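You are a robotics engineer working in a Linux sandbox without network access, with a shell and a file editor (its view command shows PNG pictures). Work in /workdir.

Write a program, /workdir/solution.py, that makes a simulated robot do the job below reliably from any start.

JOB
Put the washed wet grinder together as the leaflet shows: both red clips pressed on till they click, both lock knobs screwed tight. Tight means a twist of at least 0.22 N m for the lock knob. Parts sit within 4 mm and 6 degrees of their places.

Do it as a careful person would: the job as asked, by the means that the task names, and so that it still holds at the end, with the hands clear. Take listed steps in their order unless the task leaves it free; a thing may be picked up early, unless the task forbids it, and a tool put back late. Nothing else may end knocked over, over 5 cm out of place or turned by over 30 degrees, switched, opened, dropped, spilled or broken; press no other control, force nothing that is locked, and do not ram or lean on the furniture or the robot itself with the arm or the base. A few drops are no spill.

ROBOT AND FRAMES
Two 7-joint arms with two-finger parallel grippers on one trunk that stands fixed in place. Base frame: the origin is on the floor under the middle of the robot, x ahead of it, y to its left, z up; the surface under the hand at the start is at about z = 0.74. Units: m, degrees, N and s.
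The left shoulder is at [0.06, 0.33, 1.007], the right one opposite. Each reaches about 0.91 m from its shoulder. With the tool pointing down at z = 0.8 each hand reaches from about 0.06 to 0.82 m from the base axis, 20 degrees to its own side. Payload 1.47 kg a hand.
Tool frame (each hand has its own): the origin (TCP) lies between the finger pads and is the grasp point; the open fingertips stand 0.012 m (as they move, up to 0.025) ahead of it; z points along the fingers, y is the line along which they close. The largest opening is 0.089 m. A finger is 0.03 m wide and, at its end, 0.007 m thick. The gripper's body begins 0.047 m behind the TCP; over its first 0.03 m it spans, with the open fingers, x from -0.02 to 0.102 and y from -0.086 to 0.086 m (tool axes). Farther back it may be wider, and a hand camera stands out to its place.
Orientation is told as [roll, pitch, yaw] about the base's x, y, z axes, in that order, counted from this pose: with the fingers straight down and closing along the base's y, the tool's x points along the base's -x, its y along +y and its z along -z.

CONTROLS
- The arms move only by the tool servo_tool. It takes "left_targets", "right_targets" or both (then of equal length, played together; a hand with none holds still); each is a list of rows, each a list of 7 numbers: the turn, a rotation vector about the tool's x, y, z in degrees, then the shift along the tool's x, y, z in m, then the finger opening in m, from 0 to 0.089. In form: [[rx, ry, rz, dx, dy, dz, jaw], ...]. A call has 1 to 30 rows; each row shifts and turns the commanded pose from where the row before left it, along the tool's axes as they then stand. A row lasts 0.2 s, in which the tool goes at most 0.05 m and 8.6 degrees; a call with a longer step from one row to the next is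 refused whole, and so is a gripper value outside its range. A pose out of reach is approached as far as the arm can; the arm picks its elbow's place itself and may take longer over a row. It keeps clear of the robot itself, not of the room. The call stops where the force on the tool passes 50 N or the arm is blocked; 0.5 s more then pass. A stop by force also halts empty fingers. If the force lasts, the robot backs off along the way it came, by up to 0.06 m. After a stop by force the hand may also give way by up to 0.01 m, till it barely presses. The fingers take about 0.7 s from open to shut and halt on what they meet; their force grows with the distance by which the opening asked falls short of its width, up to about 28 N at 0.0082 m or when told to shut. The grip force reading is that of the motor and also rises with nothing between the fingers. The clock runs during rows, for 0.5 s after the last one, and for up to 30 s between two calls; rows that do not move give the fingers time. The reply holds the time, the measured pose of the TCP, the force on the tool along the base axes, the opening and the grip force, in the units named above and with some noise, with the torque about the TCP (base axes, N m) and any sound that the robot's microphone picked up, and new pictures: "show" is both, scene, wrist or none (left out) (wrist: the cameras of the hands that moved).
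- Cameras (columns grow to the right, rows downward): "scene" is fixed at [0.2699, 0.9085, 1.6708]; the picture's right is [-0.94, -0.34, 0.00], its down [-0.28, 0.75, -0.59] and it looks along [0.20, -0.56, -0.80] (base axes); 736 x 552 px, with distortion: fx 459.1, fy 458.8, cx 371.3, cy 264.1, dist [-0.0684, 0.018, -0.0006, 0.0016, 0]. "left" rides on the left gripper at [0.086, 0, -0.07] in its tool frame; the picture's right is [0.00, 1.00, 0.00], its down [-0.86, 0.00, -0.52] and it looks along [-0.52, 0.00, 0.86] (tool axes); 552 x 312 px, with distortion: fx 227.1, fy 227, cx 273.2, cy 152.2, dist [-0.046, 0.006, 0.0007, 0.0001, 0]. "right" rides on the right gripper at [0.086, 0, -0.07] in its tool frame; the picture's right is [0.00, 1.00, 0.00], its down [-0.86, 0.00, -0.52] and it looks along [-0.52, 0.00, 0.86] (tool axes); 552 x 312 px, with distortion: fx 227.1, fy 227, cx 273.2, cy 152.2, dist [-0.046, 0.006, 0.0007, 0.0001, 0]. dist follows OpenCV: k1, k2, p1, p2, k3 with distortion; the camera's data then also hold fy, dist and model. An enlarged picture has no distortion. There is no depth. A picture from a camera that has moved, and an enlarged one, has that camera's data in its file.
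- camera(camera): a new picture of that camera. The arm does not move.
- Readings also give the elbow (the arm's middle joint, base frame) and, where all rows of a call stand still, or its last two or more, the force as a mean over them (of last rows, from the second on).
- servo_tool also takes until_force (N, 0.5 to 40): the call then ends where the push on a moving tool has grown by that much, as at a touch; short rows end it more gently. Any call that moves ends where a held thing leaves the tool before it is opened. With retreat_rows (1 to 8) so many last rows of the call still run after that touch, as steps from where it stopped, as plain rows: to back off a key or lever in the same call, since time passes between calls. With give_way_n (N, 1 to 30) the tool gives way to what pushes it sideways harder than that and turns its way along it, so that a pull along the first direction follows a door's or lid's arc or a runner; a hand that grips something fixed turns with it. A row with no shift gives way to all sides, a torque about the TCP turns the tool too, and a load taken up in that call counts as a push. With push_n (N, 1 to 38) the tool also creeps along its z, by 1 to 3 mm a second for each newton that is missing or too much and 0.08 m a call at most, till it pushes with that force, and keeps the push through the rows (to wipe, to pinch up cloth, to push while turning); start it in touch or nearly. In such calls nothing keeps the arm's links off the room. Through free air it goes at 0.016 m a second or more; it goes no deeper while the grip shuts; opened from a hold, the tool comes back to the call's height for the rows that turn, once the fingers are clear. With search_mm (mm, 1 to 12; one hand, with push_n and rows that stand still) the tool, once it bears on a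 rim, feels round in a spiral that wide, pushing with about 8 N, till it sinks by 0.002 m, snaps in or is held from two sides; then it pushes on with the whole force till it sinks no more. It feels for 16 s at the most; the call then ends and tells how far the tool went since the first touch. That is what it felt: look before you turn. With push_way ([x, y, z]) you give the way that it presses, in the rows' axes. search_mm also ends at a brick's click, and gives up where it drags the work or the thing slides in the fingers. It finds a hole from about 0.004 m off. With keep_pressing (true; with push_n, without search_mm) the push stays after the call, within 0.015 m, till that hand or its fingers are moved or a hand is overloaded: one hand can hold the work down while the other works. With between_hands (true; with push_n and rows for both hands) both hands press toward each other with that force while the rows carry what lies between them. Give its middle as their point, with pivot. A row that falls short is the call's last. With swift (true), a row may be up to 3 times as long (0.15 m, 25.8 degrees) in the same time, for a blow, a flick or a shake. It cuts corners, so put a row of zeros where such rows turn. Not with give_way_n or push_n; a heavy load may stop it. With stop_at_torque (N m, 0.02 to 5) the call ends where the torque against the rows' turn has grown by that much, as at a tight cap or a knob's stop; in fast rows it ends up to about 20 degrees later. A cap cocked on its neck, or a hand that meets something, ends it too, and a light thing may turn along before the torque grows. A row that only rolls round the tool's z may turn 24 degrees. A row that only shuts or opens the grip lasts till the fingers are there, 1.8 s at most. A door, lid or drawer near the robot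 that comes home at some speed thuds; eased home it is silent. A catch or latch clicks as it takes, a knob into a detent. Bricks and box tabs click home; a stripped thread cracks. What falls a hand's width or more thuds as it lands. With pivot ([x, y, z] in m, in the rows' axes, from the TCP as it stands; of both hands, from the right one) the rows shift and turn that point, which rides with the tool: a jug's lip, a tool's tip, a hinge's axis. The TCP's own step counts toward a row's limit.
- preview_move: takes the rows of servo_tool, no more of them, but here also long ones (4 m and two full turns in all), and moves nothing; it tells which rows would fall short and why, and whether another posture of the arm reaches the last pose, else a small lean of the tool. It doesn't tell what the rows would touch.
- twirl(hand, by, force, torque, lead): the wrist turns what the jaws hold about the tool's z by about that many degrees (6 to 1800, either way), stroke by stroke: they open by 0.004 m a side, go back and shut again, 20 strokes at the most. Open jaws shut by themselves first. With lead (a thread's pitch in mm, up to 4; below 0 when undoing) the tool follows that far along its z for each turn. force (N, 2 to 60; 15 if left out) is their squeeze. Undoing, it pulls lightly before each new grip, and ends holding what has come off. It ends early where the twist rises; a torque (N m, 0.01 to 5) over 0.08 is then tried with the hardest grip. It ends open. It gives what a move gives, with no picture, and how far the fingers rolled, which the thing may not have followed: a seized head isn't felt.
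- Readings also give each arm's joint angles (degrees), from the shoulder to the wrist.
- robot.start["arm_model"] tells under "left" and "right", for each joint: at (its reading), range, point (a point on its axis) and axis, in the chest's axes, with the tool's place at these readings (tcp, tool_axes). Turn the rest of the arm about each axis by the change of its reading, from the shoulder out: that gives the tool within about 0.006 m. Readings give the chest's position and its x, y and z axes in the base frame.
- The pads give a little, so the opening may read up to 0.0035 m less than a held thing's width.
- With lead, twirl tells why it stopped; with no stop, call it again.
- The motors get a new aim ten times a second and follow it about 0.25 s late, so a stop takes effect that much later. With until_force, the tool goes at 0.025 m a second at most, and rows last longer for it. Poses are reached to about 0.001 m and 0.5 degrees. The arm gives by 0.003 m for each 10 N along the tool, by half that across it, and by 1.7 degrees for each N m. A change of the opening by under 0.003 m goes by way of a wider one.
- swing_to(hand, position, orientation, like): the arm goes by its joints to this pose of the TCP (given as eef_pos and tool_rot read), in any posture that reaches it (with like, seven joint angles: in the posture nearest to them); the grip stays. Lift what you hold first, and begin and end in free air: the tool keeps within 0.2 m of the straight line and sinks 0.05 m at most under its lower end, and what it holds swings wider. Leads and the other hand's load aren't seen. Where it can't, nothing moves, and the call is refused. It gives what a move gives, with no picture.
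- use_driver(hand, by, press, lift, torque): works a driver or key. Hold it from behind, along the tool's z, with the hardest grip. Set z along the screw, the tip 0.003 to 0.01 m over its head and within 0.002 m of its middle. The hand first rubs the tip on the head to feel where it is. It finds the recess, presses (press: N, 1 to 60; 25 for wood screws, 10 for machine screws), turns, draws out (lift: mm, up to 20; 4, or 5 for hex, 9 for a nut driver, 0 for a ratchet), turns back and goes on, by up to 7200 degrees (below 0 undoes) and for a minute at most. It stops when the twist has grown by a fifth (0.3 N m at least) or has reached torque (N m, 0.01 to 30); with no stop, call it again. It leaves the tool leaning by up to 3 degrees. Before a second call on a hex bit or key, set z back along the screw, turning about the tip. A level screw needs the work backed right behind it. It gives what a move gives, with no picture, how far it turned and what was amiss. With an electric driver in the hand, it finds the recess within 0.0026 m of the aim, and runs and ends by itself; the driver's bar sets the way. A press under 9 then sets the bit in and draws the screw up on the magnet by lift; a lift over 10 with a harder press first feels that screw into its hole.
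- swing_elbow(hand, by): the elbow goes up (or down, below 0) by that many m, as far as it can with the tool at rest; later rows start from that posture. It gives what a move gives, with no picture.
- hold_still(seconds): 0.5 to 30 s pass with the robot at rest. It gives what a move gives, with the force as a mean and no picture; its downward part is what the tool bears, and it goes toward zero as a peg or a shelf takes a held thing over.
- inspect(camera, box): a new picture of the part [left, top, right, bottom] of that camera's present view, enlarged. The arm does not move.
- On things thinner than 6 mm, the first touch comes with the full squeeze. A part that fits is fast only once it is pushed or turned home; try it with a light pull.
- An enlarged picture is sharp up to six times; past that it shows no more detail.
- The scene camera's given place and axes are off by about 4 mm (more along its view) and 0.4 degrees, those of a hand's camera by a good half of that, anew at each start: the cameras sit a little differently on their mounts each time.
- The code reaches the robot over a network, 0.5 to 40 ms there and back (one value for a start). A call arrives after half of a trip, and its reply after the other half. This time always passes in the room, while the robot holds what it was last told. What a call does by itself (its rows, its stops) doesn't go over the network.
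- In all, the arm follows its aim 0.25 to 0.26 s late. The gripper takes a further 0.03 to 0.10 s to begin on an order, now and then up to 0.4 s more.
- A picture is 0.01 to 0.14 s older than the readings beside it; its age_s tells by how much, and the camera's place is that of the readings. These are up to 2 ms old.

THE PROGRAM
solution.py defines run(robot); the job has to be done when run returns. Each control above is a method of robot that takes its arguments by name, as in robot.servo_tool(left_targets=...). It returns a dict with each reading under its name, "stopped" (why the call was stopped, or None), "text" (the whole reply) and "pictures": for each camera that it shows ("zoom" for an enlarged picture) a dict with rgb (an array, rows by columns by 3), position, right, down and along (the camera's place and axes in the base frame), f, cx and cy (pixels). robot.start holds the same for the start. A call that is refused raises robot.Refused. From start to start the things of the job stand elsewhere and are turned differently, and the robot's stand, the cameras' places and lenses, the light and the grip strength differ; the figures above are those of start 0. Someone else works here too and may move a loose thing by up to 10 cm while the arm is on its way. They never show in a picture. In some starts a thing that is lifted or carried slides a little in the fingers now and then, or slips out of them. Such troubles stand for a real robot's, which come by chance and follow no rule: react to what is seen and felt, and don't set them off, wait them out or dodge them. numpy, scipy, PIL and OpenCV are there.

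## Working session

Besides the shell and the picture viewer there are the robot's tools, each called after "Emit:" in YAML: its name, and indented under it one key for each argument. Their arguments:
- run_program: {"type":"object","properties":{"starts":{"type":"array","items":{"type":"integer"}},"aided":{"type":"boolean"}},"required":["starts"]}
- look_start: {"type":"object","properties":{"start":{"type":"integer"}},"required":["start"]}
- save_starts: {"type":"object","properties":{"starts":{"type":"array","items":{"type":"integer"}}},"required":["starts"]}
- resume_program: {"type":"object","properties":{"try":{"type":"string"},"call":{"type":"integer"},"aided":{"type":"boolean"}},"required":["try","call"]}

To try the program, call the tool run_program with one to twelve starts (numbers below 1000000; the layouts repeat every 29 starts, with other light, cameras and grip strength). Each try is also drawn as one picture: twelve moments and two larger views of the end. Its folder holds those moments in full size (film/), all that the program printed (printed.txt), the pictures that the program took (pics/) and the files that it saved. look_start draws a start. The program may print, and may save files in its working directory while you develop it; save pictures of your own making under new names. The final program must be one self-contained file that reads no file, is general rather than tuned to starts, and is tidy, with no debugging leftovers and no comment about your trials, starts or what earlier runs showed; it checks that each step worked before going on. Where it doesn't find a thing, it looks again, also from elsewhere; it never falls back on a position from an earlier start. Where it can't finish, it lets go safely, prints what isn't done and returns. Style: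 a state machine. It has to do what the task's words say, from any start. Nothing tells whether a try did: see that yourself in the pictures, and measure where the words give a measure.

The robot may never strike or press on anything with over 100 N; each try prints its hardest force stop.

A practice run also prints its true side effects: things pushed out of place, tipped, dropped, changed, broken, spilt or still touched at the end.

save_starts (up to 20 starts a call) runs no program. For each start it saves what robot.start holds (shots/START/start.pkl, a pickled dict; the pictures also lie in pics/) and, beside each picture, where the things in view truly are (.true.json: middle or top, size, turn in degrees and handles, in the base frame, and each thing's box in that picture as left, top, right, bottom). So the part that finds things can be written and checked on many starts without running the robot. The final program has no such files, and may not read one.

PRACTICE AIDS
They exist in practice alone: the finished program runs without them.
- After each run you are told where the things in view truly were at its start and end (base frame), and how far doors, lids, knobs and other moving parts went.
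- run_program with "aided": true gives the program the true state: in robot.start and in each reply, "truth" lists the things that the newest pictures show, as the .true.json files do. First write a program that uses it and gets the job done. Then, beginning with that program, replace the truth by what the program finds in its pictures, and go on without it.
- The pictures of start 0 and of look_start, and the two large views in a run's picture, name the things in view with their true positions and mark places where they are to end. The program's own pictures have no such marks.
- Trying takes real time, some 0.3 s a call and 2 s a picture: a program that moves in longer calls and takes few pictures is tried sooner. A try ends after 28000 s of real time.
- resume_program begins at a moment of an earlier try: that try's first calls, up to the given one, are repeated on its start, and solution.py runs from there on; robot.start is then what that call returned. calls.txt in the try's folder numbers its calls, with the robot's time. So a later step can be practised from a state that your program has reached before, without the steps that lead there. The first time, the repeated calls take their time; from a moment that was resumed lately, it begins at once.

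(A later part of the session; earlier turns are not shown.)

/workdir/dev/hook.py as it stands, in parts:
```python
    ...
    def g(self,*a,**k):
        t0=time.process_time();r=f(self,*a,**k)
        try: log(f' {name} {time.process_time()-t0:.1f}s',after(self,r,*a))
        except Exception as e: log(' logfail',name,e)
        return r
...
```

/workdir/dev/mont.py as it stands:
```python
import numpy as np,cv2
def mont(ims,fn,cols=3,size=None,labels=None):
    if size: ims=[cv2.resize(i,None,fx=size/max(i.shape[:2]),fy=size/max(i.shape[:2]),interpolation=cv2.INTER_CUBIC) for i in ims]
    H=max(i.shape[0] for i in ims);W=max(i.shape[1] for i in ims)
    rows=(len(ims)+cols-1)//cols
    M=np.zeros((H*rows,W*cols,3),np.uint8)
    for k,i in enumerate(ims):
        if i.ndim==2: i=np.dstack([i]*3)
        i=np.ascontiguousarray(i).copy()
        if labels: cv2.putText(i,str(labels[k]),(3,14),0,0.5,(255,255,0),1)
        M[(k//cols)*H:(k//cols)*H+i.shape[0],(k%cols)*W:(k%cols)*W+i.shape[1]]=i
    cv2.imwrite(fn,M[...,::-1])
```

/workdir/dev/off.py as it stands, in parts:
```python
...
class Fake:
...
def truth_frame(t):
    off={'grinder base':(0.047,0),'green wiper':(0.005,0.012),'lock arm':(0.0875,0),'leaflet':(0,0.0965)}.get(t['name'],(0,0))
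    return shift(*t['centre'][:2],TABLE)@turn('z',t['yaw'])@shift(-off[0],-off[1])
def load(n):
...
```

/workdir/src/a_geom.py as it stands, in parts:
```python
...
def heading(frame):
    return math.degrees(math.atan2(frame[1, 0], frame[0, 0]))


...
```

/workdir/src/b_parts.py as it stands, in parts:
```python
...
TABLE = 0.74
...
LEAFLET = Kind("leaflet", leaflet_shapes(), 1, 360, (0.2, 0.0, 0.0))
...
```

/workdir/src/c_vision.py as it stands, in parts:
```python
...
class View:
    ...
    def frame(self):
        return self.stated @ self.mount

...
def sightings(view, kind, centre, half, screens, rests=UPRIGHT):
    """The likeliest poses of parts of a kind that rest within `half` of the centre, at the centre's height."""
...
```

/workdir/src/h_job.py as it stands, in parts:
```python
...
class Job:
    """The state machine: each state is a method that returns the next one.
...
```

```bash
cd /workdir; cat dev/off.py; echo ------; cat dev/mock.py; echo ------; cat dev/leaf_test.py; echo ------; cat dev/start_test.py; echo -----; cat dev/sum.sh dev/lg.sh; ls /tmp/*.py; ls runs | tr '\n' ' '
```

```text
import sys,glob,pickle,time; sys.path.insert(0,'/workdir/dev')
for f in sorted(glob.glob('/workdir/src/[a-y]_*.py')): exec(compile(open(f).read(),f,'exec'))
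from mont import mont
np.set_printoptions(suppress=True,linewidth=200)
class Fake:
    def __init__(s,n): s.start=pickle.load(open(f'/workdir/shots/{n}/start.pkl','rb'))
KINDS={k.name:k for k in (BASE,LEAFLET,COUPLER,DRUM,BUSH,CRADLE,STONE,CLIP,WIPER,LID,ARM,KNOB)}
def truth_frame(t):
    off={'grinder base':(0.047,0),'green wiper':(0.005,0.012),'lock arm':(0.0875,0),'leaflet':(0,0.0965)}.get(t['name'],(0,0))
    return shift(*t['centre'][:2],TABLE)@turn('z',t['yaw'])@shift(-off[0],-off[1])
def load(n):
    d=glob.glob(f'/workdir/runs/01[123]_start{n}/z.pkl')[0]
    S,T,log=pickle.load(open(d,'rb'))
    mounts={'left':np.eye(4),'right':np.eye(4)};V=[]
    for tag,side,pic,tool,w in S:
        v=View(pic,mounts[side]);v.tool=tool;v.screens=[(finger_shape(w,1.2),tool)];v.tag=tag;v.side=side;V.append(v)
    things=[Thing(KINDS[t['name']],truth_frame(t)) for t in T]
    if n==9: things=[t for t in things if not(t.kind is CRADLE and t.frame[0,3]>0.28)]
    return V,things,log
def draw(v,items,scale=1,screens=(),gamma=0.8):
    im=cv2.resize(v.rgb,None,fx=scale,fy=scale,interpolation=cv2.INTER_CUBIC)
    im=np.clip((im/255.)**gamma*255,0,255).astype(np.uint8)
    for shape,frame in items:
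        m=Match(v,shape,frame,screens)
        for p in m.pixels: cv2.circle(im,tuple(np.round(((p+0.5)*scale-0.5)*16).astype(int).tolist()),10,(0,255,0),-1,cv2.LINE_AA,4)
    return im
def load_cal(n):
    V,things,log=load(n);M=pickle.load(open('/workdir/dev/mounts.pkl','rb'))[n]
    for v in V:
        if v.side=='left': v.mount[:]=M[0]
        elif n not in (9,10,12): v.mount[:]=M[1]
    return [v for v in V if v.tag=='survey'],things
def run_data(run):
    ST,V=pickle.load(open(glob.glob(f'/workdir/runs/{run}/z.pkl')[0],'rb'));out={}
    for d in V:
        pic=dict(d['pic']);pic['rgb']=cv2.imdecode(pic['rgb'],1);v=View(pic,d['mount']);v.tool=v.stated@inverse(CAMERA);v.screens=[(finger_shape(d['width'],1.2),v.tool)];v.truth=d['truth'];v.side=d['side'];v.grip=d['width'];out[d['n']]=v
    return ST,out
def things_of(S):
    out=[]
    for name,d,*_ in S['things']:
        t=Thing({**KINDS,'arm pedestal':PEDESTAL}[name],None);t.__dict__.update(d);out.append(t)
    for t,e in zip(out,S['things']):
        if len(e)>2 and e[2] is not None: t.support=out[e[2]]
    return out
def save(ims,name='a',cols=2):
    h=max(i.shape[0] for i in ims);w=max(i.shape[1] for i in ims)
    ims=[cv2.copyMakeBorder(i,0,h-i.shape[0],0,w-i.shape[1],0) for i in ims]
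    while len(ims)%cols: ims.append(np.zeros_like(ims[0]))
    cv2.imwrite(f'/workdir/pics/{name}.png',np.vstack([np.hstack(ims[i:i+cols]) for i in range(0,len(ims),cols)])[...,::-1])
def job_at(run,idx):
    import io,os
    ST,V=pickle.load(open(glob.glob(f'/workdir/runs/{run}/z.pkl')[0],'rb'))
    class R: start=ST['start']
    job=Job(R());src=open('/workdir/dev/hook.py').read();a=src.index('def restore');b=src.index('def wrap_log')
    g=dict(globals());g['KINDS']={**KINDS,'arm pedestal':PEDESTAL};g['N']=[0];exec(src[a:b],g);g['restore'](job,ST['list'][idx]);return job
------
exec(open('/workdir/dev/off.py').read())
class Mock:
    class Refused(Exception): pass
    def __init__(s,job): s.job=job;s.start=job.rig.robot.start;job.rig.robot=s;s.log=[]
    def rep(s,h,q,text=''):
        tool=h.chain(q)[2];y,p,r=Rotation.from_matrix(tool[:3,:3]@TOOL_DOWN).as_euler('ZYX',degrees=True)
        return {h.side+'_eef_pos':tool[:3,3]-h.bias,h.side+'_tool_rot':[r,p,y],h.side+'_joint angles':np.degrees(q),'stopped':None,'text':text}
    def hand(s,side): return getattr(s.job.rig,side)
    def servo_tool(s,**a):
        side='left' if 'left_targets' in a else 'right';h=s.hand(side);q=h.joints;T=h.command;text=''
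        for row in a[side+'_targets']:
            T=T@pose(row[3:6],rotation(np.radians(row[:3])));n=h.solve(T,q,reach=0.655)
            if n is None: text='out of reach';break
            q=n
        s.log.append(f"servo {side[0]}{len(a[side+'_targets'])}{text}");return {**s.rep(h,q,text),side+'_grip_width':h.width if h.load else row[6]}
    def swing_elbow(s,hand,by):
        h=s.hand(hand);q=h.levelled(h.joints);s.log.append('elbow');return s.rep(h,h.joints if q is None else q)
    def swing_to(s,hand,position,orientation,like):
        h=s.hand(hand);q=h.solve(tool_pose(np.array(position)+h.bias,orientation[2],orientation[1],orientation[0]),np.radians(like));s.log.append(f'swing {np.round(like)} {np.abs(np.degrees(q)-like).max():.1f}');return s.rep(h,q)
------
exec(open('/workdir/dev/off.py').read())
import json,os
for n in sorted(int(x) for x in os.listdir('/workdir/shots') if x.isdigit()):
    R=Fake(n);p=R.start['pictures']['scene'];job=Job(R);t0=time.time();job.eyes.find_leaflet()
    T=[t for c in ('scene','left','right') for t in (lambda d:d if isinstance(d,list) else d.get('things',d))(json.load(open(f'/workdir/shots/{n}/pics/000_{c}.true.json'))) if t['name']=='leaflet']
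    L=job.bench.all(LEAFLET)
    print(n,n%29,np.round(p['position'],2),round(p['f']),'found',[(l.frame[:2,3].round(3).tolist(),round(heading(l.frame))) for l in L],'true',[(truth_frame(t)[:2,3].round(3).tolist(),t['yaw']) for t in T[:1]],'L',np.round(R.start['left_eef_pos'],2),'%.1fs'%(time.time()-t0))
------
exec(open('/workdir/dev/mock.py').read())
import os
for n in sorted(int(x) for x in os.listdir('/workdir/shots') if x.isdigit()):
    job=Job(Fake(n));m=Mock(job);out=[]
    job.bench.things.append(Thing(LEAFLET,shift(0.64,0.2,TABLE)@turn('z',-90)))
    for h in job.rig.hands[::-1]:
        q=np.degrees(h.joints).round();ok=job.bench.travel(h,h.park)
        if not ok or 'swing' in str(m.log): out.append((h.side,q,ok,m.log))
    if out: print(n,out)
-----
#!/bin/bash
# sum.sh run : one block per part
grep -E "PLAN|SETBACK|ERROR|Error|measure_|shortfall|left at|heard|twirl|calibrate .*s " /workdir/runs/$1/log.txt | sed -e 's/ T\[[^]]*\]//' -e 's/ Q\[[^]]*\]//' -e 's/ [0-9.]*s / /' -e 's/measure_//' -e 's/ l0.0 tilt/ t/' -e 's/ l0.0//g' | cut -c1-${W:-170}
#!/bin/bash
# lg.sh run [from] [to] : compact log
sed -e 's/\(left\|right\) joints allow a turn about the tool.s z of: \[[^]]*\]//' -e 's/the force on the tool changed by as much as was asked.*/FORCE/' -e "${T:-s/ T\[[^]]*\]//}" -e "${Q:-s/ Q\[[^]]*\]//}" /workdir/runs/$1/log.txt | sed -n "${2:-1},${3:-\$}p" | cut -c1-${W:-220}
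/tmp/a.py
/tmp/a1.py
/tmp/a2.py
/tmp/a3.py
/tmp/a4.py
/tmp/a5.py
/tmp/a6.py
/tmp/a7.py
/tmp/e.py
/tmp/e1.py
/tmp/e2.py
/tmp/e3.py
/tmp/e4.py
/tmp/e5.py
/tmp/e6.py
/tmp/ph.py
/tmp/rest.py
/tmp/t.py
/tmp/t1.py
/tmp/t2.py
/tmp/t3.py
/tmp/t4.py
/tmp/t5.py
/tmp/t6.py
/tmp/t7.py
/tmp/t8.py
/tmp/u.py
/tmp/v.py
/tmp/w.py
/tmp/x.py
/tmp/x_drum.py
/tmp/x_knob.py
002_start0 003_start0 004_start0 005_start0 006_start0 007_start0 008_start0 009_start0 010_start1 011_start1 012_start0 012_start2 012_start3 012_start4 012_start5 012_start6 012_start7 013_start10 013_start11 013_start12 013_start13 013_start14 013_start8 013_start9 014_start2 014_start7 015_start2 016_start10 016_start2 016_start4 016_start7 017_start4 018_start4 019_start4 020_start2 021_start0 021_start14 021_start8 021_start9 022_start0 022_start14 023_start1 023_start10 023_start11 023_start12 023_start2 023_start3 023_start4 023_start5 023_start6 023_start7 023_start8 023_start9 024_start1 024_start10 024_start11 024_start12 024_start13 024_start2 024_start3 024_start4 024_start5 024_start7 024_start8 024_start9 025_start29 025_start30 025_start31 025_start32 025_start33 025_start34 025_start35 025_start36 025_start37 025_start38 025_start39 025_start40 026_start39 027_start41 027_start42 027_start43 027_start58 027_start59 027_start60 027_start61 027_start62 027_start63 027_start64 027_start65 027_start66 
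```

```bash
cd /workdir; export OMP_NUM_THREADS=1 OPENBLAS_NUM_THREADS=1; cat > /tmp/l1.py <<'E'
exec(open('/workdir/dev/off.py').read())
import json,os
for n in sorted(int(x) for x in os.listdir('/workdir/shots') if x.isdigit()):
    R=Fake(n);p=R.start['pictures']['scene'];job=Job(R);t0=time.time()
    J=[t for c in ('scene','left','right') for t in (lambda d:d if isinstance(d,list) else d.get('things',d))(json.load(open(f'/workdir/shots/{n}/pics/000_{c}.true.json')))]
    T=[t for t in J if t['name']=='leaflet'];Bs=[t for t in J if t['name']=='grinder base']
    G=sightings(job.eyes.scene,LEAFLET,np.array([0.85,0.22,TABLE]),0.22,[])
    print(n,np.round(p['position'],2),[(g.frame[:2,3].round(3).tolist(),round(heading(g.frame)),round(g.score,2),round(g.share,2)) for g in G],'true',[(truth_frame(t)[:2,3].round(3).tolist(),t['yaw']) for t in T[:1]],[(truth_frame(t)[:2,3].round(3).tolist(),t['yaw']) for t in Bs[:1]])
E
python /tmp/l1.py; sed -n 1,40p runs/027_start59/log.txt | cut -c1-220
```

```text
0 [0.27 0.91 1.67] [([0.72, 0.38], -90, np.float64(0.71), 1.0)] true [] [([0.45, 0.231], -90.0)]
1 [ 0.1  -0.51  1.78] [([0.648, 0.165], -74, np.float64(0.52), 1.0)] true [] [([0.45, 0.231], -90.0)]
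2 [0.25 0.91 1.65] [([0.778, 0.169], -88, np.float64(0.73), 1.0)] true [] [([0.5, 0.181], -90.0)]
3 [-0.1  -0.4   1.52] [([0.829, 0.267], -91, np.float64(0.43), 1.0), ([0.779, 0.324], -112, np.float64(0.21), 1.0)] true [] [([0.55, 0.231], -90.0)]
4 [0.22 0.97 1.66] [([0.766, 0.178], -89, np.float64(0.74), 1.0)] true [([0.758, 0.175], -89.0)] [([0.5, 0.181], -90.0)]
5 [0.07 1.36 1.7 ] [([0.794, 0.239], -89, np.float64(0.62), 1.0)] true [] [([0.5, 0.181], -90.0)]
6 [ 0.03 -0.47  2.13] [([0.732, 0.178], -91, np.float64(0.72), 1.0)] true [] [([0.55, 0.231], -90.0)]
7 [-0.2  -0.36  1.62] [([0.736, 0.16], -88, np.float64(0.27), 1.0), ([0.656, 0.3], -70, np.float64(0.16), 1.0)] true [] [([0.45, 0.281], -90.0)]
8 [0.18 1.08 2.04] [([0.876, 0.302], -90, np.float64(0.71), 1.0)] true [] [([0.6, 0.281], -90.0)]
9 [-0.21 -0.36  1.58] [([0.714, 0.264], -90, np.float64(0.54), 0.82), ([0.541, 0.205], -117, np.float64(0.15), 1.0)] true [] [([0.45, 0.231], -90.0)]
10 [0.01 0.96 1.62] [([0.724, 0.228], -87, np.float64(0.64), 1.0)] true [] [([0.45, 0.231], -90.0)]
11 [-0.18  1.43  1.36] [([0.677, 0.135], -85, np.float64(0.49), 1.0), ([0.86, 0.501], -120, np.float64(0.26), 1.0)] true [] [([0.5, 0.231], -90.0)]
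12 [-0.09  0.92  1.56] [([0.765, 0.147], -91, np.float64(0.69), 1.0)] true [] [([0.5, 0.181], -90.0)]
13 [0.12 1.35 1.71] [([0.867, 0.245], -88, np.float64(0.72), 1.0)] true [] [([0.6, 0.281], -90.0)]
14 [0.4  0.73 1.82] [([0.824, 0.086], -102, np.float64(0.7), 1.0), ([0.605, 0.089], -59, np.float64(0.26), 1.0)] true [] [([0.6, 0.181], -90.0)]
59 [-1.76  2.    1.73] [([0.523, 0.208], -94, np.float64(0.32), 1.0), ([0.65, 0.186], -133, np.float64(0.29), 1.0)] true [([0.644, 0.153], -74.0)] [([0.45, 0.231], -90.0)]
60 [0.21 0.85 1.7 ] [([0.767, 0.172], -88, np.float64(0.74), 1.0)] true [] [([0.5, 0.181], -90.0)]
61 [0.31 0.23 1.97] [([0.835, 0.262], -90, np.float64(0.73), 0.99)] true [] [([0.55, 0.231], -90.0)]
64 [0.05 0.01 2.3 ] [([0.748, 0.194], -90, np.float64(0.75), 1.0)] true [] [([0.55, 0.231], -90.0)]
66 [-0.2   1.26  1.64] [([0.876, 0.298], -90, np.float64(0.72), 1.0)] true [] [([0.6, 0.281], -90.0)]
67 [0.16 0.93 1.69] [([0.738, 0.261], -90, np.float64(0.69), 1.0)] true [] [([0.45, 0.231], -90.0)]
68 [-0.25 -0.57  2.02] [([0.733, 0.228], -87, np.float64(0.61), 1.0)] true [] [([0.45, 0.231], -90.0)]
69 [0.07 1.06 1.51] [([0.667, 0.15], -86, np.float64(0.67), 1.0)] true [] [([0.5, 0.231], -90.0)]
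70 [0.03 0.98 1.59] [([0.763, 0.165], -90, np.float64(0.74), 1.0)] true [] [([0.5, 0.181], -90.0)]
71 [0.14 1.09 2.01] [([0.87, 0.231], -88, np.float64(0.69), 1.0)] true [] [([0.6, 0.281], -90.0)]
72 [-0.15 -0.42  1.56] [([0.526, 0.161], -110, np.float64(0.23), 1.0), ([0.528, 0.179], -100, np.float64(0.19), 1.0)] true [] [([0.6, 0.181], -90.0)]
87 [0.14 1.04 1.45] [([0.745, 0.356], -88, np.float64(0.57), 1.0)] true [] [([0.45, 0.231], -90.0)]
88 [ 0.13 -0.04  2.  ] [([0.649, 0.162], -74, np.float64(0.66), 1.0)] true [([0.644, 0.153], -74.0)] [([0.45, 0.231], -90.0)]
89 [0.01 1.13 1.86] [([0.78, 0.173], -87, np.float64(0.73), 1.0)] true [] [([0.5, 0.181], -90.0)]
90 [-0.2   1.15  1.67] [([0.851, 0.268], -90, np.float64(0.59), 1.0)] true [] [([0.55, 0.231], -90.0)]
91 [-0.02 -0.25  1.79] [([0.783, 0.171], -86, np.float64(0.37), 0.89)] true [] [([0.5, 0.181], -90.0)]
92 [0.04 1.26 1.83] [([0.775, 0.261], -89, np.float64(0.7), 1.0)] true [] [([0.5, 0.181], -90.0)]
93 [-0.12 -0.37  1.64] [([0.757, 0.207], -88, np.float64(0.49), 0.7)] true [] [([0.55, 0.231], -90.0)]
94 [-0.09 -0.24  1.79] [([0.732, 0.289], -92, np.float64(0.37), 0.87)] true [] [([0.45, 0.281], -90.0)]
95 [-0.09  1.29  1.69] [([0.868, 0.295], -90, np.float64(0.74), 1.0)] true [] [([0.6, 0.281], -90.0)]
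== survey #0 n0 real 0 cpu 1
  1 t2 swing r n0 {'by': 0.15} p[446.4 -392.0 344.8] F[0.3 -0.5 0.0] T[1.0 1.0 -1.0] w88.7 g0 Q[-51.0 -21.1 34.2 114.7 11.8 83.1 159.9] right hand out of reach, approached as far as the arm can: row 1
  2 t3 servo r n5  p[382.1 -382.8 350.5] F[-1.2 0.5 -0.3] T[1.0 2.0 0.0] w88.7 g0 Q[-44.3 -33.5 24.8 124.0 13.6 86.8 137.3] 
  3 t4 swing r n0 {'by': 0.15} p[382.8 -382.8 350.4] F[0.1 -0.2 -0.6] T[-2.0 3.0 0.0] w88.7 g0 Q[-33.8 -31.2 17.7 124.1 9.2 85.8 142.0] right hand out of reach, approached as far as the arm can: row 1
  4 t7 servo r n12  p[226.4 -359.1 378.0] F[-1.1 0.5 0.6] T[0.0 -2.0 -4.0] w88.7 g0 Q[-3.9 -58.1 -2.6 134.2 -2.2 104.0 69.9] 
  5 t9 servo r n6  p[245.0 -362.9 385.9] F[-0.9 0.0 -0.4] T[-4.0 -2.0 -2.0] w88.7 g0 Q[7.7 -54.7 -8.0 131.2 -6.5 103.3 48.8] 
  6 t11 servo r n8  p[330.6 -379.8 400.4] F[-0.2 -0.5 0.8] T[-1.0 0.0 -2.0] w88.7 g0 Q[26.2 -41.0 -21.2 120.1 -14.0 98.8 7.9] 
  7 t12 swing r n0 {'by': 0.15} p[330.3 -379.8 400.2] F[0.0 -1.2 0.9] T[-3.0 3.0 -1.0] w88.7 g0 Q[19.6 -39.6 -17.7 120.4 -11.4 97.8 4.5] right hand out of reach, approached as far as the arm can: row 1
  8 t17 servo l n19  p[309.2 203.5 345.8] F[0.7 -0.4 0.6] T[1.0 3.0 1.0] w89.1 g0 Q[-2.7 -64.7 11.5 150.3 28.4 72.6 -41.8] 
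  9 t18 swing l n0 {'by': 0.15} p[308.5 204.0 345.8] F[0.1 -0.5 0.1] T[0.0 -4.0 -1.0] w89.1 g0 Q[6.4 -63.5 6.8 150.9 21.6 69.4 -35.4] left hand out of reach, approached as far as the arm can: row 1
  10 t20 servo l n4  p[288.1 216.2 346.0] F[-0.6 -0.2 0.5] T[-3.0 2.0 3.0] w89.1 g0 Q[1.3 -76.3 11.8 155.8 22.7 71.0 -21.4] 
  11 t20 swing l n0 {'by': 0.15} p[288.2 216.0 346.1] F[-0.5 0.0 0.2] T[0.0 5.0 -2.0] w89.1 g0 Q[7.5 -75.2 9.1 156.1 17.5 68.9 -16.5] left hand out of reach, approached as far as the arm can: row 1
  12 t21 servo l n1  p[288.2 216.0 346.3] F[1.0 0.5 -0.2] T[-3.0 5.0 0.0] w89.1 g0 Q[7.5 -75.3 9.2 156.1 17.6 68.9 -16.5] 
  13 t22 servo l n1  p[288.2 216.0 346.3] F[0.2 0.3 0.7] T[1.0 0.0 -1.0] w89.1 g0 Q[7.5 -75.2 9.1 156.1 17.6 68.9 -16.5] 
 refine_leaflet 0.5s ['[185.2 89.7 0.0] h-90.7 l0.0 ']
 sight_closely 0.2s grinder base 0.56 q0.67 m0.6 s0.58 [455.7 233.3 0.0] h-91.1 l0.0 
 sight_closely 0.2s grinder drum 0.61 q0.63 m0.9 s0.76 [355.3 505.2 0.0] h-1.0 l0.0 
 sight_closely 0.2s drum lid 0.82 q0.82 m0.5 s0.90 [646.9 580.7 0.0] h0.5 l0.0 
 sight_closely 0.3s lock knob 0.29 q0.43 m1.6 s0.54 [662.4 214.8 -0.0] h-0.5 l0.0 
 sight_closely 0.3s lock knob 0.28 q0.45 m2.1 s0.59 [755.3 379.0 -0.0] h-1.5 l0.0 
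 sight_closely 0.4s white bush 0.24 q0.26 m1.7 s1.00 [642.3 318.1 -0.0] h-0.2 l0.0 
 sight_closely 0.4s white bush 0.27 q0.45 m1.9 s0.52 [672.8 218.4 0.0] h-0.2 l0.0 
 scan 21.5s ['lock arm', 'roller cradle', 'green wiper', 'red clip', 'black coupler', 'lock knob', 'roller stone', 'white bush']
  22 t47 servo l n11  p[294.0 574.0 345.7] F[0.1 -0.7 -0.3] T[-2.0 4.0 -2.0] w89.1 g0 Q[-40.4 -53.6 -4.2 150.5 -5.4 52.2 4.5] 
  23 t48 servo l n1  p[294.0 573.9 345.7] F[0.8 -0.3 -0.6] T[0.0 2.0 2.0] w89.1 g0 Q[-40.4 -53.7 -4.2 150.5 -5.5 52.2 4.5] 
  24 t48 servo l n1  p[294.0 573.9 345.7] F[0.8 -0.2 0.3] T[-1.0 -2.0 3.0] w89.1 g0 Q[-40.4 -53.7 -4.2 150.5 -5.5 52.2 4.5] 
 refine_leaflet 0.7s ['[185.2 89.1 0.0] h-90.7 l0.0 ']
 sight_closely 0.3s green wiper 0.74 q0.74 m0.8 s1.00 [459.2 723.5 0.0] h-125.4 l0.0 
 sight_closely 0.3s green wiper 0.69 q0.69 m1.5 s1.00 [347.7 689.7 0.0] h67.7 l0.0 
 sight_closely 0.4s lock knob 0.38 q0.38 m0.9 s1.00 [670.7 186.3 0.0] h1.3 l0.0 
 scan 21.4s ['lock arm', 'roller cradle', 'red clip', 'black coupler', 'lock knob', 'roller stone', 'white bush']
  29 t73 servo l n9  p[606.9 585.9 344.4] F[0.0 0.3 0.0] T[2.0 -2.0 0.0] w89.1 g0 Q[-25.4 1.9 0.5 107.4 -0.4 39.8 0.5] 
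  30 t74 servo l n1  p[606.9 586.0 344.9] F[0.5 -0.8 -0.9] T[-1.0 3.0 1.0] w89.1 g0 Q[-25.5 1.9 0.5 107.5 -0.4 39.7 0.5] 
  31 t74 servo l n1  p[606.8 586.0 344.8] F[-0.9 -1.2 -0.3] T[2.0 0.0 3.0] w89.1 g0 Q[-25.5 1.9 0.5 107.5 -0.4 39.7 0.5] 
 refine_leaflet 0.4s ['[185.2 86.7 0.0] h-90.6 l0.0 ']
 sight_closely 0.4s lock knob 0.29 q0.52 m1.6 s0.36 [471.0 760.2 -0.0] h-0.3 l0.0 
 sight_closely 0.7s roller stone 0.09 q0.16 m1.5 s0.68 [457.9 788.1 -0.0] h90.6 l0.0 
 scan 17.0s ['lock arm', 'roller cradle', 'red clip', 'black coupler', 'lock knob', 'roller stone', 'white bush']
  35 t95 servo l n11  p[605.0 160.0 345.6] F[0.4 0.2 0.8] T[-1.0 0.0 3.0] w89.1 g0 Q[-2.9 -4.6 19.9 114.4 1.8 38.9 -0.9] 
  36 t95 servo l n1  p[605.1 160.2 345.6] F[1.0 -0.1 -0.8] T[2.0 -1.0 0.0] w89.1 g0 Q[-2.9 -4.5 19.8 114.4 1.9 38.9 -0.9] 
```

```bash
cd /workdir; cat dev/slips.py; python dev/slips.py 2>&1 | tail -40; grep -n "refused" runs/027_start66/log.txt | cut -c1-300
```

```text
import glob,re,sys
for f in sorted(glob.glob('/workdir/runs/%s/log.txt'%(sys.argv[1] if len(sys.argv)>1 else '02[1-9]*'))):
    L=open(f).read().split('\n');plan='';lift=None
    for i,l in enumerate(L):
        if ' PLAN' in l: plan=l
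        if l.startswith('== lift'): lift=i
        if 'SETBACK' in l and ('left the tool' in l or 'no longer' in l):
            mv=[x for x in L[lift:i] if re.match(r'  \d+ t',x)]
            rest=next((x for x in L[i:] if 'tell_rest' in x or ' PLAN' in x),'')
            g=lambda x:re.search(r'p(\[.*?\])',x).group(1)
            print(f.split('/')[3],' '.join(plan.split()[2:5]),'RELAY' if 'RELAY' in plan else '',g(mv[0]),'->',g(mv[-1]),'target',re.search(r'to (\[.*?\])',plan).group(1),'| found',(re.search(r'(\[.*?\] h\S+ l\S+)',rest) or [0,''])[1])
022_start14 roller stone right RELAY [575.3 -184.9 67.3] -> [458.5 -138.5 120.5] target [404.3 -132.0 0.0] | found [542.2 -189.2 -0.0] h101.1 l0.0
023_start10 roller stone right RELAY [437.4 -384.2 68.0] -> [436.8 -259.4 144.4] target [355.5 -83.8 0.0] | found [398.0 -398.0 0.0] h93.7 l0.0
023_start12 roller stone right RELAY [676.5 -22.5 72.3] -> [649.0 -37.5 262.4] target [393.2 -152.4 0.0] | found [695.9 -160.6 -0.0] h73.9 l0.0
023_start12 red clip right  [282.7 261.6 57.7] -> [282.6 261.4 60.0] target [499.4 259.1 172.6] | found [256.6 259.6 -0.0] h-175.4 l0.0
023_start12 red clip left  [291.6 0.1 53.8] -> [338.8 28.7 213.3] target [499.1 259.9 172.9] | found [278.2 -17.0 -0.0] h27.3 l0.0
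023_start5 roller stone right  [457.2 -118.7 67.8] -> [464.6 -105.1 248.1] target [500.7 130.9 113.5] | found [461.5 -123.9 -0.0] h90.3 l0.0
024_start10 lock arm right  [571.3 -242.2 51.7] -> [571.3 -242.2 51.7] target [449.4 229.3 222.3] | found [678.5 -231.9 0.0] h-174.0 l0.0
024_start7 roller stone right RELAY [393.4 -226.1 77.2] -> [394.4 -222.2 185.4] target [398.0 -192.0 20.7] | found [366.7 -176.6 0.0] h-57.8 l0.0
024_start9 roller stone right  [360.5 -299.1 68.6] -> [435.2 -202.4 203.7] target [451.1 179.7 114.0] | found [350.6 -192.9 20.7] h-60.5 l68.1
025_start40 roller stone left RELAY [533.7 -40.1 71.8] -> [490.9 -99.2 192.4] target [460.7 -130.9 0.0] | found [530.7 -37.5 -0.0] h89.6 l0.0
027_start43 roller stone right RELAY [563.4 -92.0 68.3] -> [400.0 -124.1 111.1] target [404.2 -130.8 0.0] | found [271.3 -144.1 0.0] h-96.9 l0.0
027_start60 black coupler left  [310.3 290.7 49.6] -> [500.8 180.0 189.3] target [500.6 181.1 84.9] | found [309.8 904.4 28.0] h-34.3 l90.0
027_start61 black coupler left  [357.5 230.9 48.9] -> [548.5 228.7 191.2] target [549.2 230.7 84.6] | found [215.4 -134.2 28.0] h132.5 l90.0
027_start63 green wiper left  [463.8 761.3 69.9] -> [542.4 563.2 167.8] target [442.1 180.7 127.2] | found [508.7 712.7 11.8] h49.4 l90.0
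027_start65 white bush left  [499.1 442.1 45.7] -> [499.1 442.1 45.7] target [451.3 280.3 114.1] | found [496.5 422.1 -0.0] h-0.7 l0.0
027_start66 green wiper left  [623.8 767.4 72.3] -> [640.6 354.5 294.0] target [661.2 276.7 127.7] | found [503.5 587.4 11.8] h54.1 l90.0
761:!! SETBACK swing_to was refused: it found no way there; nothing moved
766:!! SETBACK swing_to was refused: it found no way there; nothing moved
```

```bash
cd /workdir; for r in 027_start60 027_start61; do echo $r; grep -nE "^==|tell_rest|SETBACK|PLAN|sight_closely.*coupler|measure_slide|heard" runs/$r/log.txt | sed -e 's/ Q\[[^]]*\]//' -e 's/ T\[[^]]*\]//' | awk 'NR>8' | head -52 | cut -c1-190; done
```

```text
027_start60
127:== take #4 n120 real 1874 cpu 180
132:== lift #5 n124 real 1886 cpu 181
134:== carry #6 n125 real 1890 cpu 181
136:!! SETBACK stopped in row 17 (left hand): the held thing left the tool; the commanded pose is now the measured one
137:== recover #7 n126 real 1898 cpu 181
142:== search #8 n130 real 1908 cpu 181
161: sight_closely 0.8s black coupler 0.22 q0.30 m2.3 s1.00 [182.4 108.5 28.0] h141.2 l90.0 
179: sight_closely 0.8s black coupler 0.30 q0.58 m2.7 s0.48 [263.1 861.3 28.0] h30.6 l90.0 
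188: sight_closely 1.2s black coupler 0.22 q0.22 m1.3 s1.00 [482.5 -82.6 16.0] h-143.1 l180.0 
219: sight_closely 0.5s black coupler 0.49 q0.76 m4.2 s1.00 [293.9 893.1 28.0] h50.0 l90.0 
238:== choose #9 n208 real 2349 cpu 257
239:== examine #10 n208 real 2349 cpu 257
262: tell_rest 11.4s black coupler views 6 0.49 [309.8 904.4 28.0] h-34.3 l90.0 z[0.8 -0.7 0.0] up[-1.0 0.0 0.0] 
263:== search #11 n236 real 2451 cpu 269
268: sight_closely 0.2s black coupler 0.56 q0.57 m1.6 s1.00 [651.9 867.8 28.0] h117.2 l90.0 
287:== choose #12 n242 real 2486 cpu 271
288:== examine #13 n242 real 2486 cpu 271
308: tell_rest 7.8s black coupler views 6 0.56 [664.3 868.3 28.0] h-102.2 l90.0 z[0.2 1.0 -0.0] up[-1.0 0.0 -0.0] 
309:== search #14 n267 real 2572 cpu 280
316: sight_closely 0.5s black coupler 0.44 q0.44 m1.2 s1.00 [623.5 877.3 28.0] h-97.2 l90.0 
317: sight_closely 0.6s black coupler 0.35 q0.40 m2.0 s0.89 [370.0 888.9 28.0] h-62.9 l90.0 
336:== choose #15 n276 real 2613 cpu 284
337:== examine #16 n276 real 2613 cpu 284
356: tell_rest 9.2s black coupler views 6 0.44 [635.9 872.6 28.0] h-94.6 l90.0 z[0.2 1.0 -0.0] up[-1.0 -0.0 -0.0] 
357:== search #17 n300 real 2692 cpu 294
363: sight_closely 0.5s black coupler 0.28 q0.62 m4.8 s1.00 [864.5 860.3 28.0] h140.8 l90.0 
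364: sight_closely 0.7s black coupler 0.15 q0.20 m2.0 s1.00 [545.0 1258.5 28.0] h19.2 l90.0 
369: sight_closely 0.8s black coupler 0.31 q0.31 m1.6 s1.00 [898.6 862.8 28.0] h155.5 l90.0 
374: sight_closely 0.8s black coupler 0.45 q0.45 m1.2 s0.96 [839.9 856.5 28.0] h-34.4 l90.0 
375: sight_closely 0.5s black coupler 0.51 q0.75 m3.9 s1.00 [339.3 864.4 28.0] h46.4 l90.0 
394:== choose #18 n319 real 2788 cpu 308
395:== examine #19 n319 real 2788 cpu 308
413: tell_rest 5.1s black coupler views 6 0.51 [348.8 875.0 28.0] h121.6 l90.0 z[0.5 -0.9 -0.0] up[-1.0 -0.0 -0.0] 
414:== search #20 n342 real 2855 cpu 314
419: sight_closely 0.1s black coupler 0.71 q0.71 m1.1 s1.00 [651.1 924.1 28.0] h100.3 l90.0 
438:== choose #21 n348 real 2876 cpu 316
439:== examine #22 n348 real 2876 cpu 316
459: tell_rest 9.3s black coupler views 6 0.71 [643.1 908.6 28.0] h79.1 l90.0 z[0.2 1.0 0.0] up[-1.0 0.0 0.0] 
460:== search #23 n373 real 2954 cpu 326
465: sight_closely 0.7s black coupler 0.33 q0.62 m4.4 s1.00 [341.8 866.2 28.0] h47.4 l90.0 
466: sight_closely 0.2s black coupler 0.56 q0.59 m1.7 s1.00 [776.2 856.9 28.0] h-47.6 l90.0 
485:== choose #24 n380 real 2997 cpu 329
486:== examine #25 n380 real 2997 cpu 329
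506: tell_rest 13.2s black coupler views 6 0.56 [758.7 848.0 28.0] h-41.5 l90.0 z[0.1 1.0 -0.0] up[-1.0 -0.0 -0.0] 
507:== search #26 n405 real 3107 cpu 350
511: sight_closely 0.6s black coupler 0.46 q0.46 m1.5 s1.00 [696.9 874.8 28.0] h-98.7 l90.0 
530:== choose #27 n410 real 3148 cpu 352
531:== examine #28 n410 real 3148 cpu 352
552: tell_rest 11.7s black coupler views 6 0.46 [690.1 848.9 28.0] h37.5 l90.0 z[0.2 1.0 0.0] up[-1.0 -0.0 0.0] 
553:== search #29 n436 real 3236 cpu 365
559: sight_closely 0.7s black coupler 0.07 q0.19 m2.7 s1.00 [549.7 1271.2 28.0] h-172.2 l90.0 
568: sight_closely 0.9s black coupler 0.46 q0.46 m0.7 s0.95 [839.4 855.3 28.0] h-34.5 l90.0 
027_start61
148: sight_closely 0.2s black coupler 0.81 q0.81 m1.3 s1.00 [358.9 229.7 -0.0] h6.4 l0.0 
151: sight_closely 0.2s black coupler 0.72 q0.72 m1.4 s1.00 [358.8 229.6 -0.0] h6.4 l0.0 
152:== take #6 n122 real 1940 cpu 195
157:== lift #7 n126 real 1952 cpu 195
159:== carry #8 n127 real 1955 cpu 195
162: measure_slide 0.2s [0.79 0.82 0.82] slide [0.7 0.4 -0.9][0.3 -0.5 -0.0] at [549.4 231.4 162.2] h90.0 l0.6 
165:== align #9 n134 real 1981 cpu 196
167: measure_slide 1.3s [ 0.05 -0.08  0.12  0.03  0.02  0.12  0.19] slide [-0.0 -0.0 0.0][0.0 -0.0 0.0] at [549.5 230.1 120.2] h90.0 l0.4 
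170:== insert #10 n139 real 2001 cpu 198
177:== settle #11 n144 real 2016 cpu 198
178:== ease #12 n144 real 2016 cpu 198
180: measure_slide 1.0s [0.11 0.19 0.18 0.12 0.2  0.2 ] slide [-0.0 -0.0 0.0][0.0 -0.0 0.0] at [549.0 230.4 99.4] h90.0 l0.5 
183: measure_slide 0.9s [0.12 0.18 0.21 0.11 0.18 0.2 ] slide [-0.0 -0.0 0.0][0.0 -0.0 0.0] at [549.0 230.4 99.5] h90.1 l0.5 
186: measure_slide 0.7s [ 0.14 -0.04  0.19  0.13  0.13  0.2   0.19] slide [-0.0 -0.0 0.0][0.0 -0.0 0.0] at [544.4 233.2 99.3] h89.8 l0.6 
188:== retry #13 n152 real 2079 cpu 200
190:== carry #14 n153 real 2083 cpu 200
192:!! SETBACK the black coupler is no longer in the fingers
193:== recover #15 n154 real 2085 cpu 200
198:== search #16 n158 real 2095 cpu 200
223: sight_closely 0.6s black coupler 0.42 q0.43 m1.5 s1.00 [217.3 -174.1 28.0] h19.7 l90.0 
224: sight_closely 0.1s black coupler 0.62 q0.62 m1.2 s1.00 [219.1 -130.7 28.0] h-160.6 l90.0 
243:== choose #17 n185 real 2375 cpu 254
244:== examine #18 n185 real 2375 cpu 254
254: tell_rest 1.2s black coupler views 1 0.62 [215.4 -134.2 28.0] h132.5 l90.0 z[-0.7 0.7 0.0] up[-1.0 -0.0 0.0] 
255:== search #19 n195 real 2406 cpu 256
261: sight_closely 0.9s black coupler 0.27 q0.35 m2.3 s1.00 [219.8 18.6 16.0] h-128.7 l180.0 
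266: sight_closely 0.1s black coupler 0.72 q0.78 m1.8 s0.75 [238.8 -191.8 28.0] h24.0 l90.0 
285:== choose #20 n207 real 2472 cpu 272
286:== examine #21 n207 real 2472 cpu 272
296: tell_rest 3.6s black coupler views 2 0.72 [212.6 -183.8 28.0] h-143.4 l90.0 z[0.8 0.6 -0.0] up[-1.0 -0.0 -0.0] 
297:== choose #22 n218 real 2505 cpu 276
298: PLAN 1s black coupler right cost 8.2 pitch 38 RELAY from [212.6 -183.8 28.0] h-143.4 l90.0 to [531.6 -60.0 0.3] h150.0 l0.0
299:== approach #23 n218 real 2507 cpu 278
303: sight_closely 0.4s black coupler 0.11 q0.11 m0.8 s1.00 [199.4 -169.2 28.0] h-167.5 l90.0 
304:== search #24 n222 real 2521 cpu 278
313: sight_closely 0.6s black coupler 0.34 q0.34 m1.6 s1.00 [236.8 -215.3 16.0] h-169.0 l180.0 
314: sight_closely 0.7s black coupler 0.28 q0.28 m1.1 s1.00 [347.9 -295.7 28.0] h46.5 l90.0 
328: sight_closely 0.8s black coupler 0.22 q0.22 m1.1 s1.00 [360.9 -290.6 28.0] h-32.6 l90.0 
339: sight_closely 0.3s black coupler 0.45 q0.63 m2.5 s0.62 [156.9 -578.4 28.0] h138.4 l90.0 
358:== choose #25 n258 real 2774 cpu 344
359:== examine #26 n258 real 2774 cpu 344
361:== choose #27 n259 real 2778 cpu 344
362:!! SETBACK no way was found to grip the black coupler
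363:== recover #28 n259 real 2812 cpu 368
364:== search #29 n259 real 2812 cpu 368
370: sight_closely 0.3s black coupler 0.31 q0.43 m2.7 s1.00 [153.0 -581.4 28.0] h140.3 l90.0 
379: sight_closely 0.6s black coupler 0.26 q0.27 m1.7 s1.00 [251.3 -205.6 28.0] h-37.5 l90.0 
380: sight_closely 0.7s black coupler 0.26 q0.26 m1.2 s1.00 [259.5 -239.8 28.0] h-87.0 l90.0 
385: sight_closely 0.4s black coupler 0.23 q0.36 m2.5 s0.74 [267.4 -196.0 28.0] h-116.5 l90.0 
390: sight_closely 0.8s black coupler 0.28 q0.31 m1.8 s1.00 [223.1 21.5 16.0] h-123.1 l180.0 
395: sight_closely 0.6s black coupler 0.32 q0.32 m1.4 s1.00 [667.2 63.3 28.0] h-179.9 l90.0 
400: sight_closely 0.6s black coupler 0.53 q0.60 m2.2 s1.00 [262.8 -48.9 28.0] h93.7 l90.0 
```

```bash
cd /workdir; ls runs/027_start60 runs/027_start60/film | head -40; ls runs/027_start60/pics | wc -l; ls runs/027_start60/pics | head -8; sed -n 127,150p runs/027_start60/log.txt | cut -c1-200
```

```text
runs/027_start60:
calls.txt
film.png
log.txt
printed.txt
solution.py
0
== take #4 n120 real 1874 cpu 180
  121 t259 servo l n7 {'until_force': 7} p[310.2 291.5 24.2] F[0.6 -0.3 -0.1] T[-3.0 -1.0 -1.0] w74.0 g0 Q[23.9 -13.9 -18.9 172.6 -12.3 20.9 -121.3] 
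  122 t262 servo l n1  p[310.3 291.4 24.4] F[-0.5 -0.2 -0.1] T[-1.0 1.0 0.0] w55.6 g28 Q[23.8 -14.0 -18.9 172.6 -12.3 20.9 -121.3] 
  123 t263 servo l n1  p[310.3 291.4 24.4] F[0.0 -0.1 0.6] T[1.0 3.0 4.0] w55.6 g28 Q[23.8 -14.0 -18.9 172.6 -12.3 20.9 -121.3] 
 measure_grip 0.1s [310.5 291.1 -0.1] h11.7 l0.0 
== lift #5 n124 real 1886 cpu 181
  125 t266 servo l n4  p[310.3 290.7 49.6] F[-0.8 -0.2 -0.5] T[-3.0 2.0 1.0] w55.6 g28 Q[22.8 -21.7 -17.7 172.2 -13.2 29.0 -120.4] 
== carry #6 n125 real 1890 cpu 181
  126 t273 servo l n17  p[500.8 180.0 189.3] F[0.4 0.1 0.1] T[-1.0 3.0 -2.0] w0.2 g23 Q[20.1 1.7 -1.0 121.4 -0.3 57.1 -40.8] stopped in row 17 (left hand): the held thing left the tool; the commanded 
!! SETBACK stopped in row 17 (left hand): the held thing left the tool; the commanded pose is now the measured one
== recover #7 n126 real 1898 cpu 181
  127 t275 servo l n3  p[500.8 180.0 189.2] F[-0.3 0.6 0.2] T[4.0 2.0 -3.0] w0.2 g22 Q[20.1 1.7 -1.0 121.4 -0.3 57.1 -40.8] 
  128 t277 servo l n1  p[500.8 180.0 189.2] F[0.2 -0.5 0.0] T[-4.0 3.0 -1.0] w63.9 g0 Q[20.1 1.7 -1.0 121.4 -0.3 57.1 -40.8] 
  129 t280 servo l n5 {'until_force': 10} p[500.6 180.1 212.7] F[0.1 -0.4 -0.5] T[-6.0 -1.0 0.0] w63.9 g0 Q[20.0 0.2 -1.0 119.2 -0.3 60.8 -40.8] 
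  130 t282 servo l n4  p[500.8 179.6 242.5] F[-0.6 0.1 -0.1] T[1.0 2.0 -1.0] w63.9 g0 Q[19.9 -1.1 -0.8 115.7 -0.3 65.7 -40.8] 
== search #8 n130 real 1908 cpu 181
  131 t285 servo l n8  p[468.0 191.7 276.0] F[-0.1 0.7 -0.2] T[-1.0 4.0 -3.0] w63.9 g0 Q[12.8 -29.5 6.0 148.5 6.1 30.2 -4.4] 
  132 t286 servo l n1  p[468.1 191.6 275.9] F[0.3 -0.3 0.4] T[3.0 -2.0 2.0] w63.9 g0 Q[12.8 -29.4 5.9 148.4 6.1 30.3 -4.4] 
  133 t288 servo l n1  p[468.1 191.6 275.9] F[-0.2 -0.2 0.0] T[-1.0 0.0 0.0] w88.8 g0 Q[12.8 -29.4 5.9 148.4 6.1 30.3 -4.4] 
 sight_closely 0.1s drum lid 0.84 q0.84 m1.1 s1.00 [630.0 472.0 0.0] h1.5 l0.0 
 sight_closely 0.1s red clip 0.82 q0.85 m1.8 s1.00 [299.7 -21.0 -0.0] h111.1 l0.0 
 sight_closely 0.2s white bush 0.84 q0.84 m1.0 s1.00 [284.3 113.3 -0.0] h8.3 l0.0 
 scan 4.0s ['black coupler']
  138 t305 servo l n1  p[466.1 210.4 275.8] F[0.4 -0.9 0.2] T[0.0 -3.0 3.0] w88.8 g0 Q[11.3 -31.2 5.1 149.7 5.5 30.7 -4.1] ls: cannot access 'runs/027_start60/film': No such file or directory
ls: cannot access 'runs/027_start60/pics': No such file or directory
ls: cannot access 'runs/027_start60/pics': No such file or directory
```

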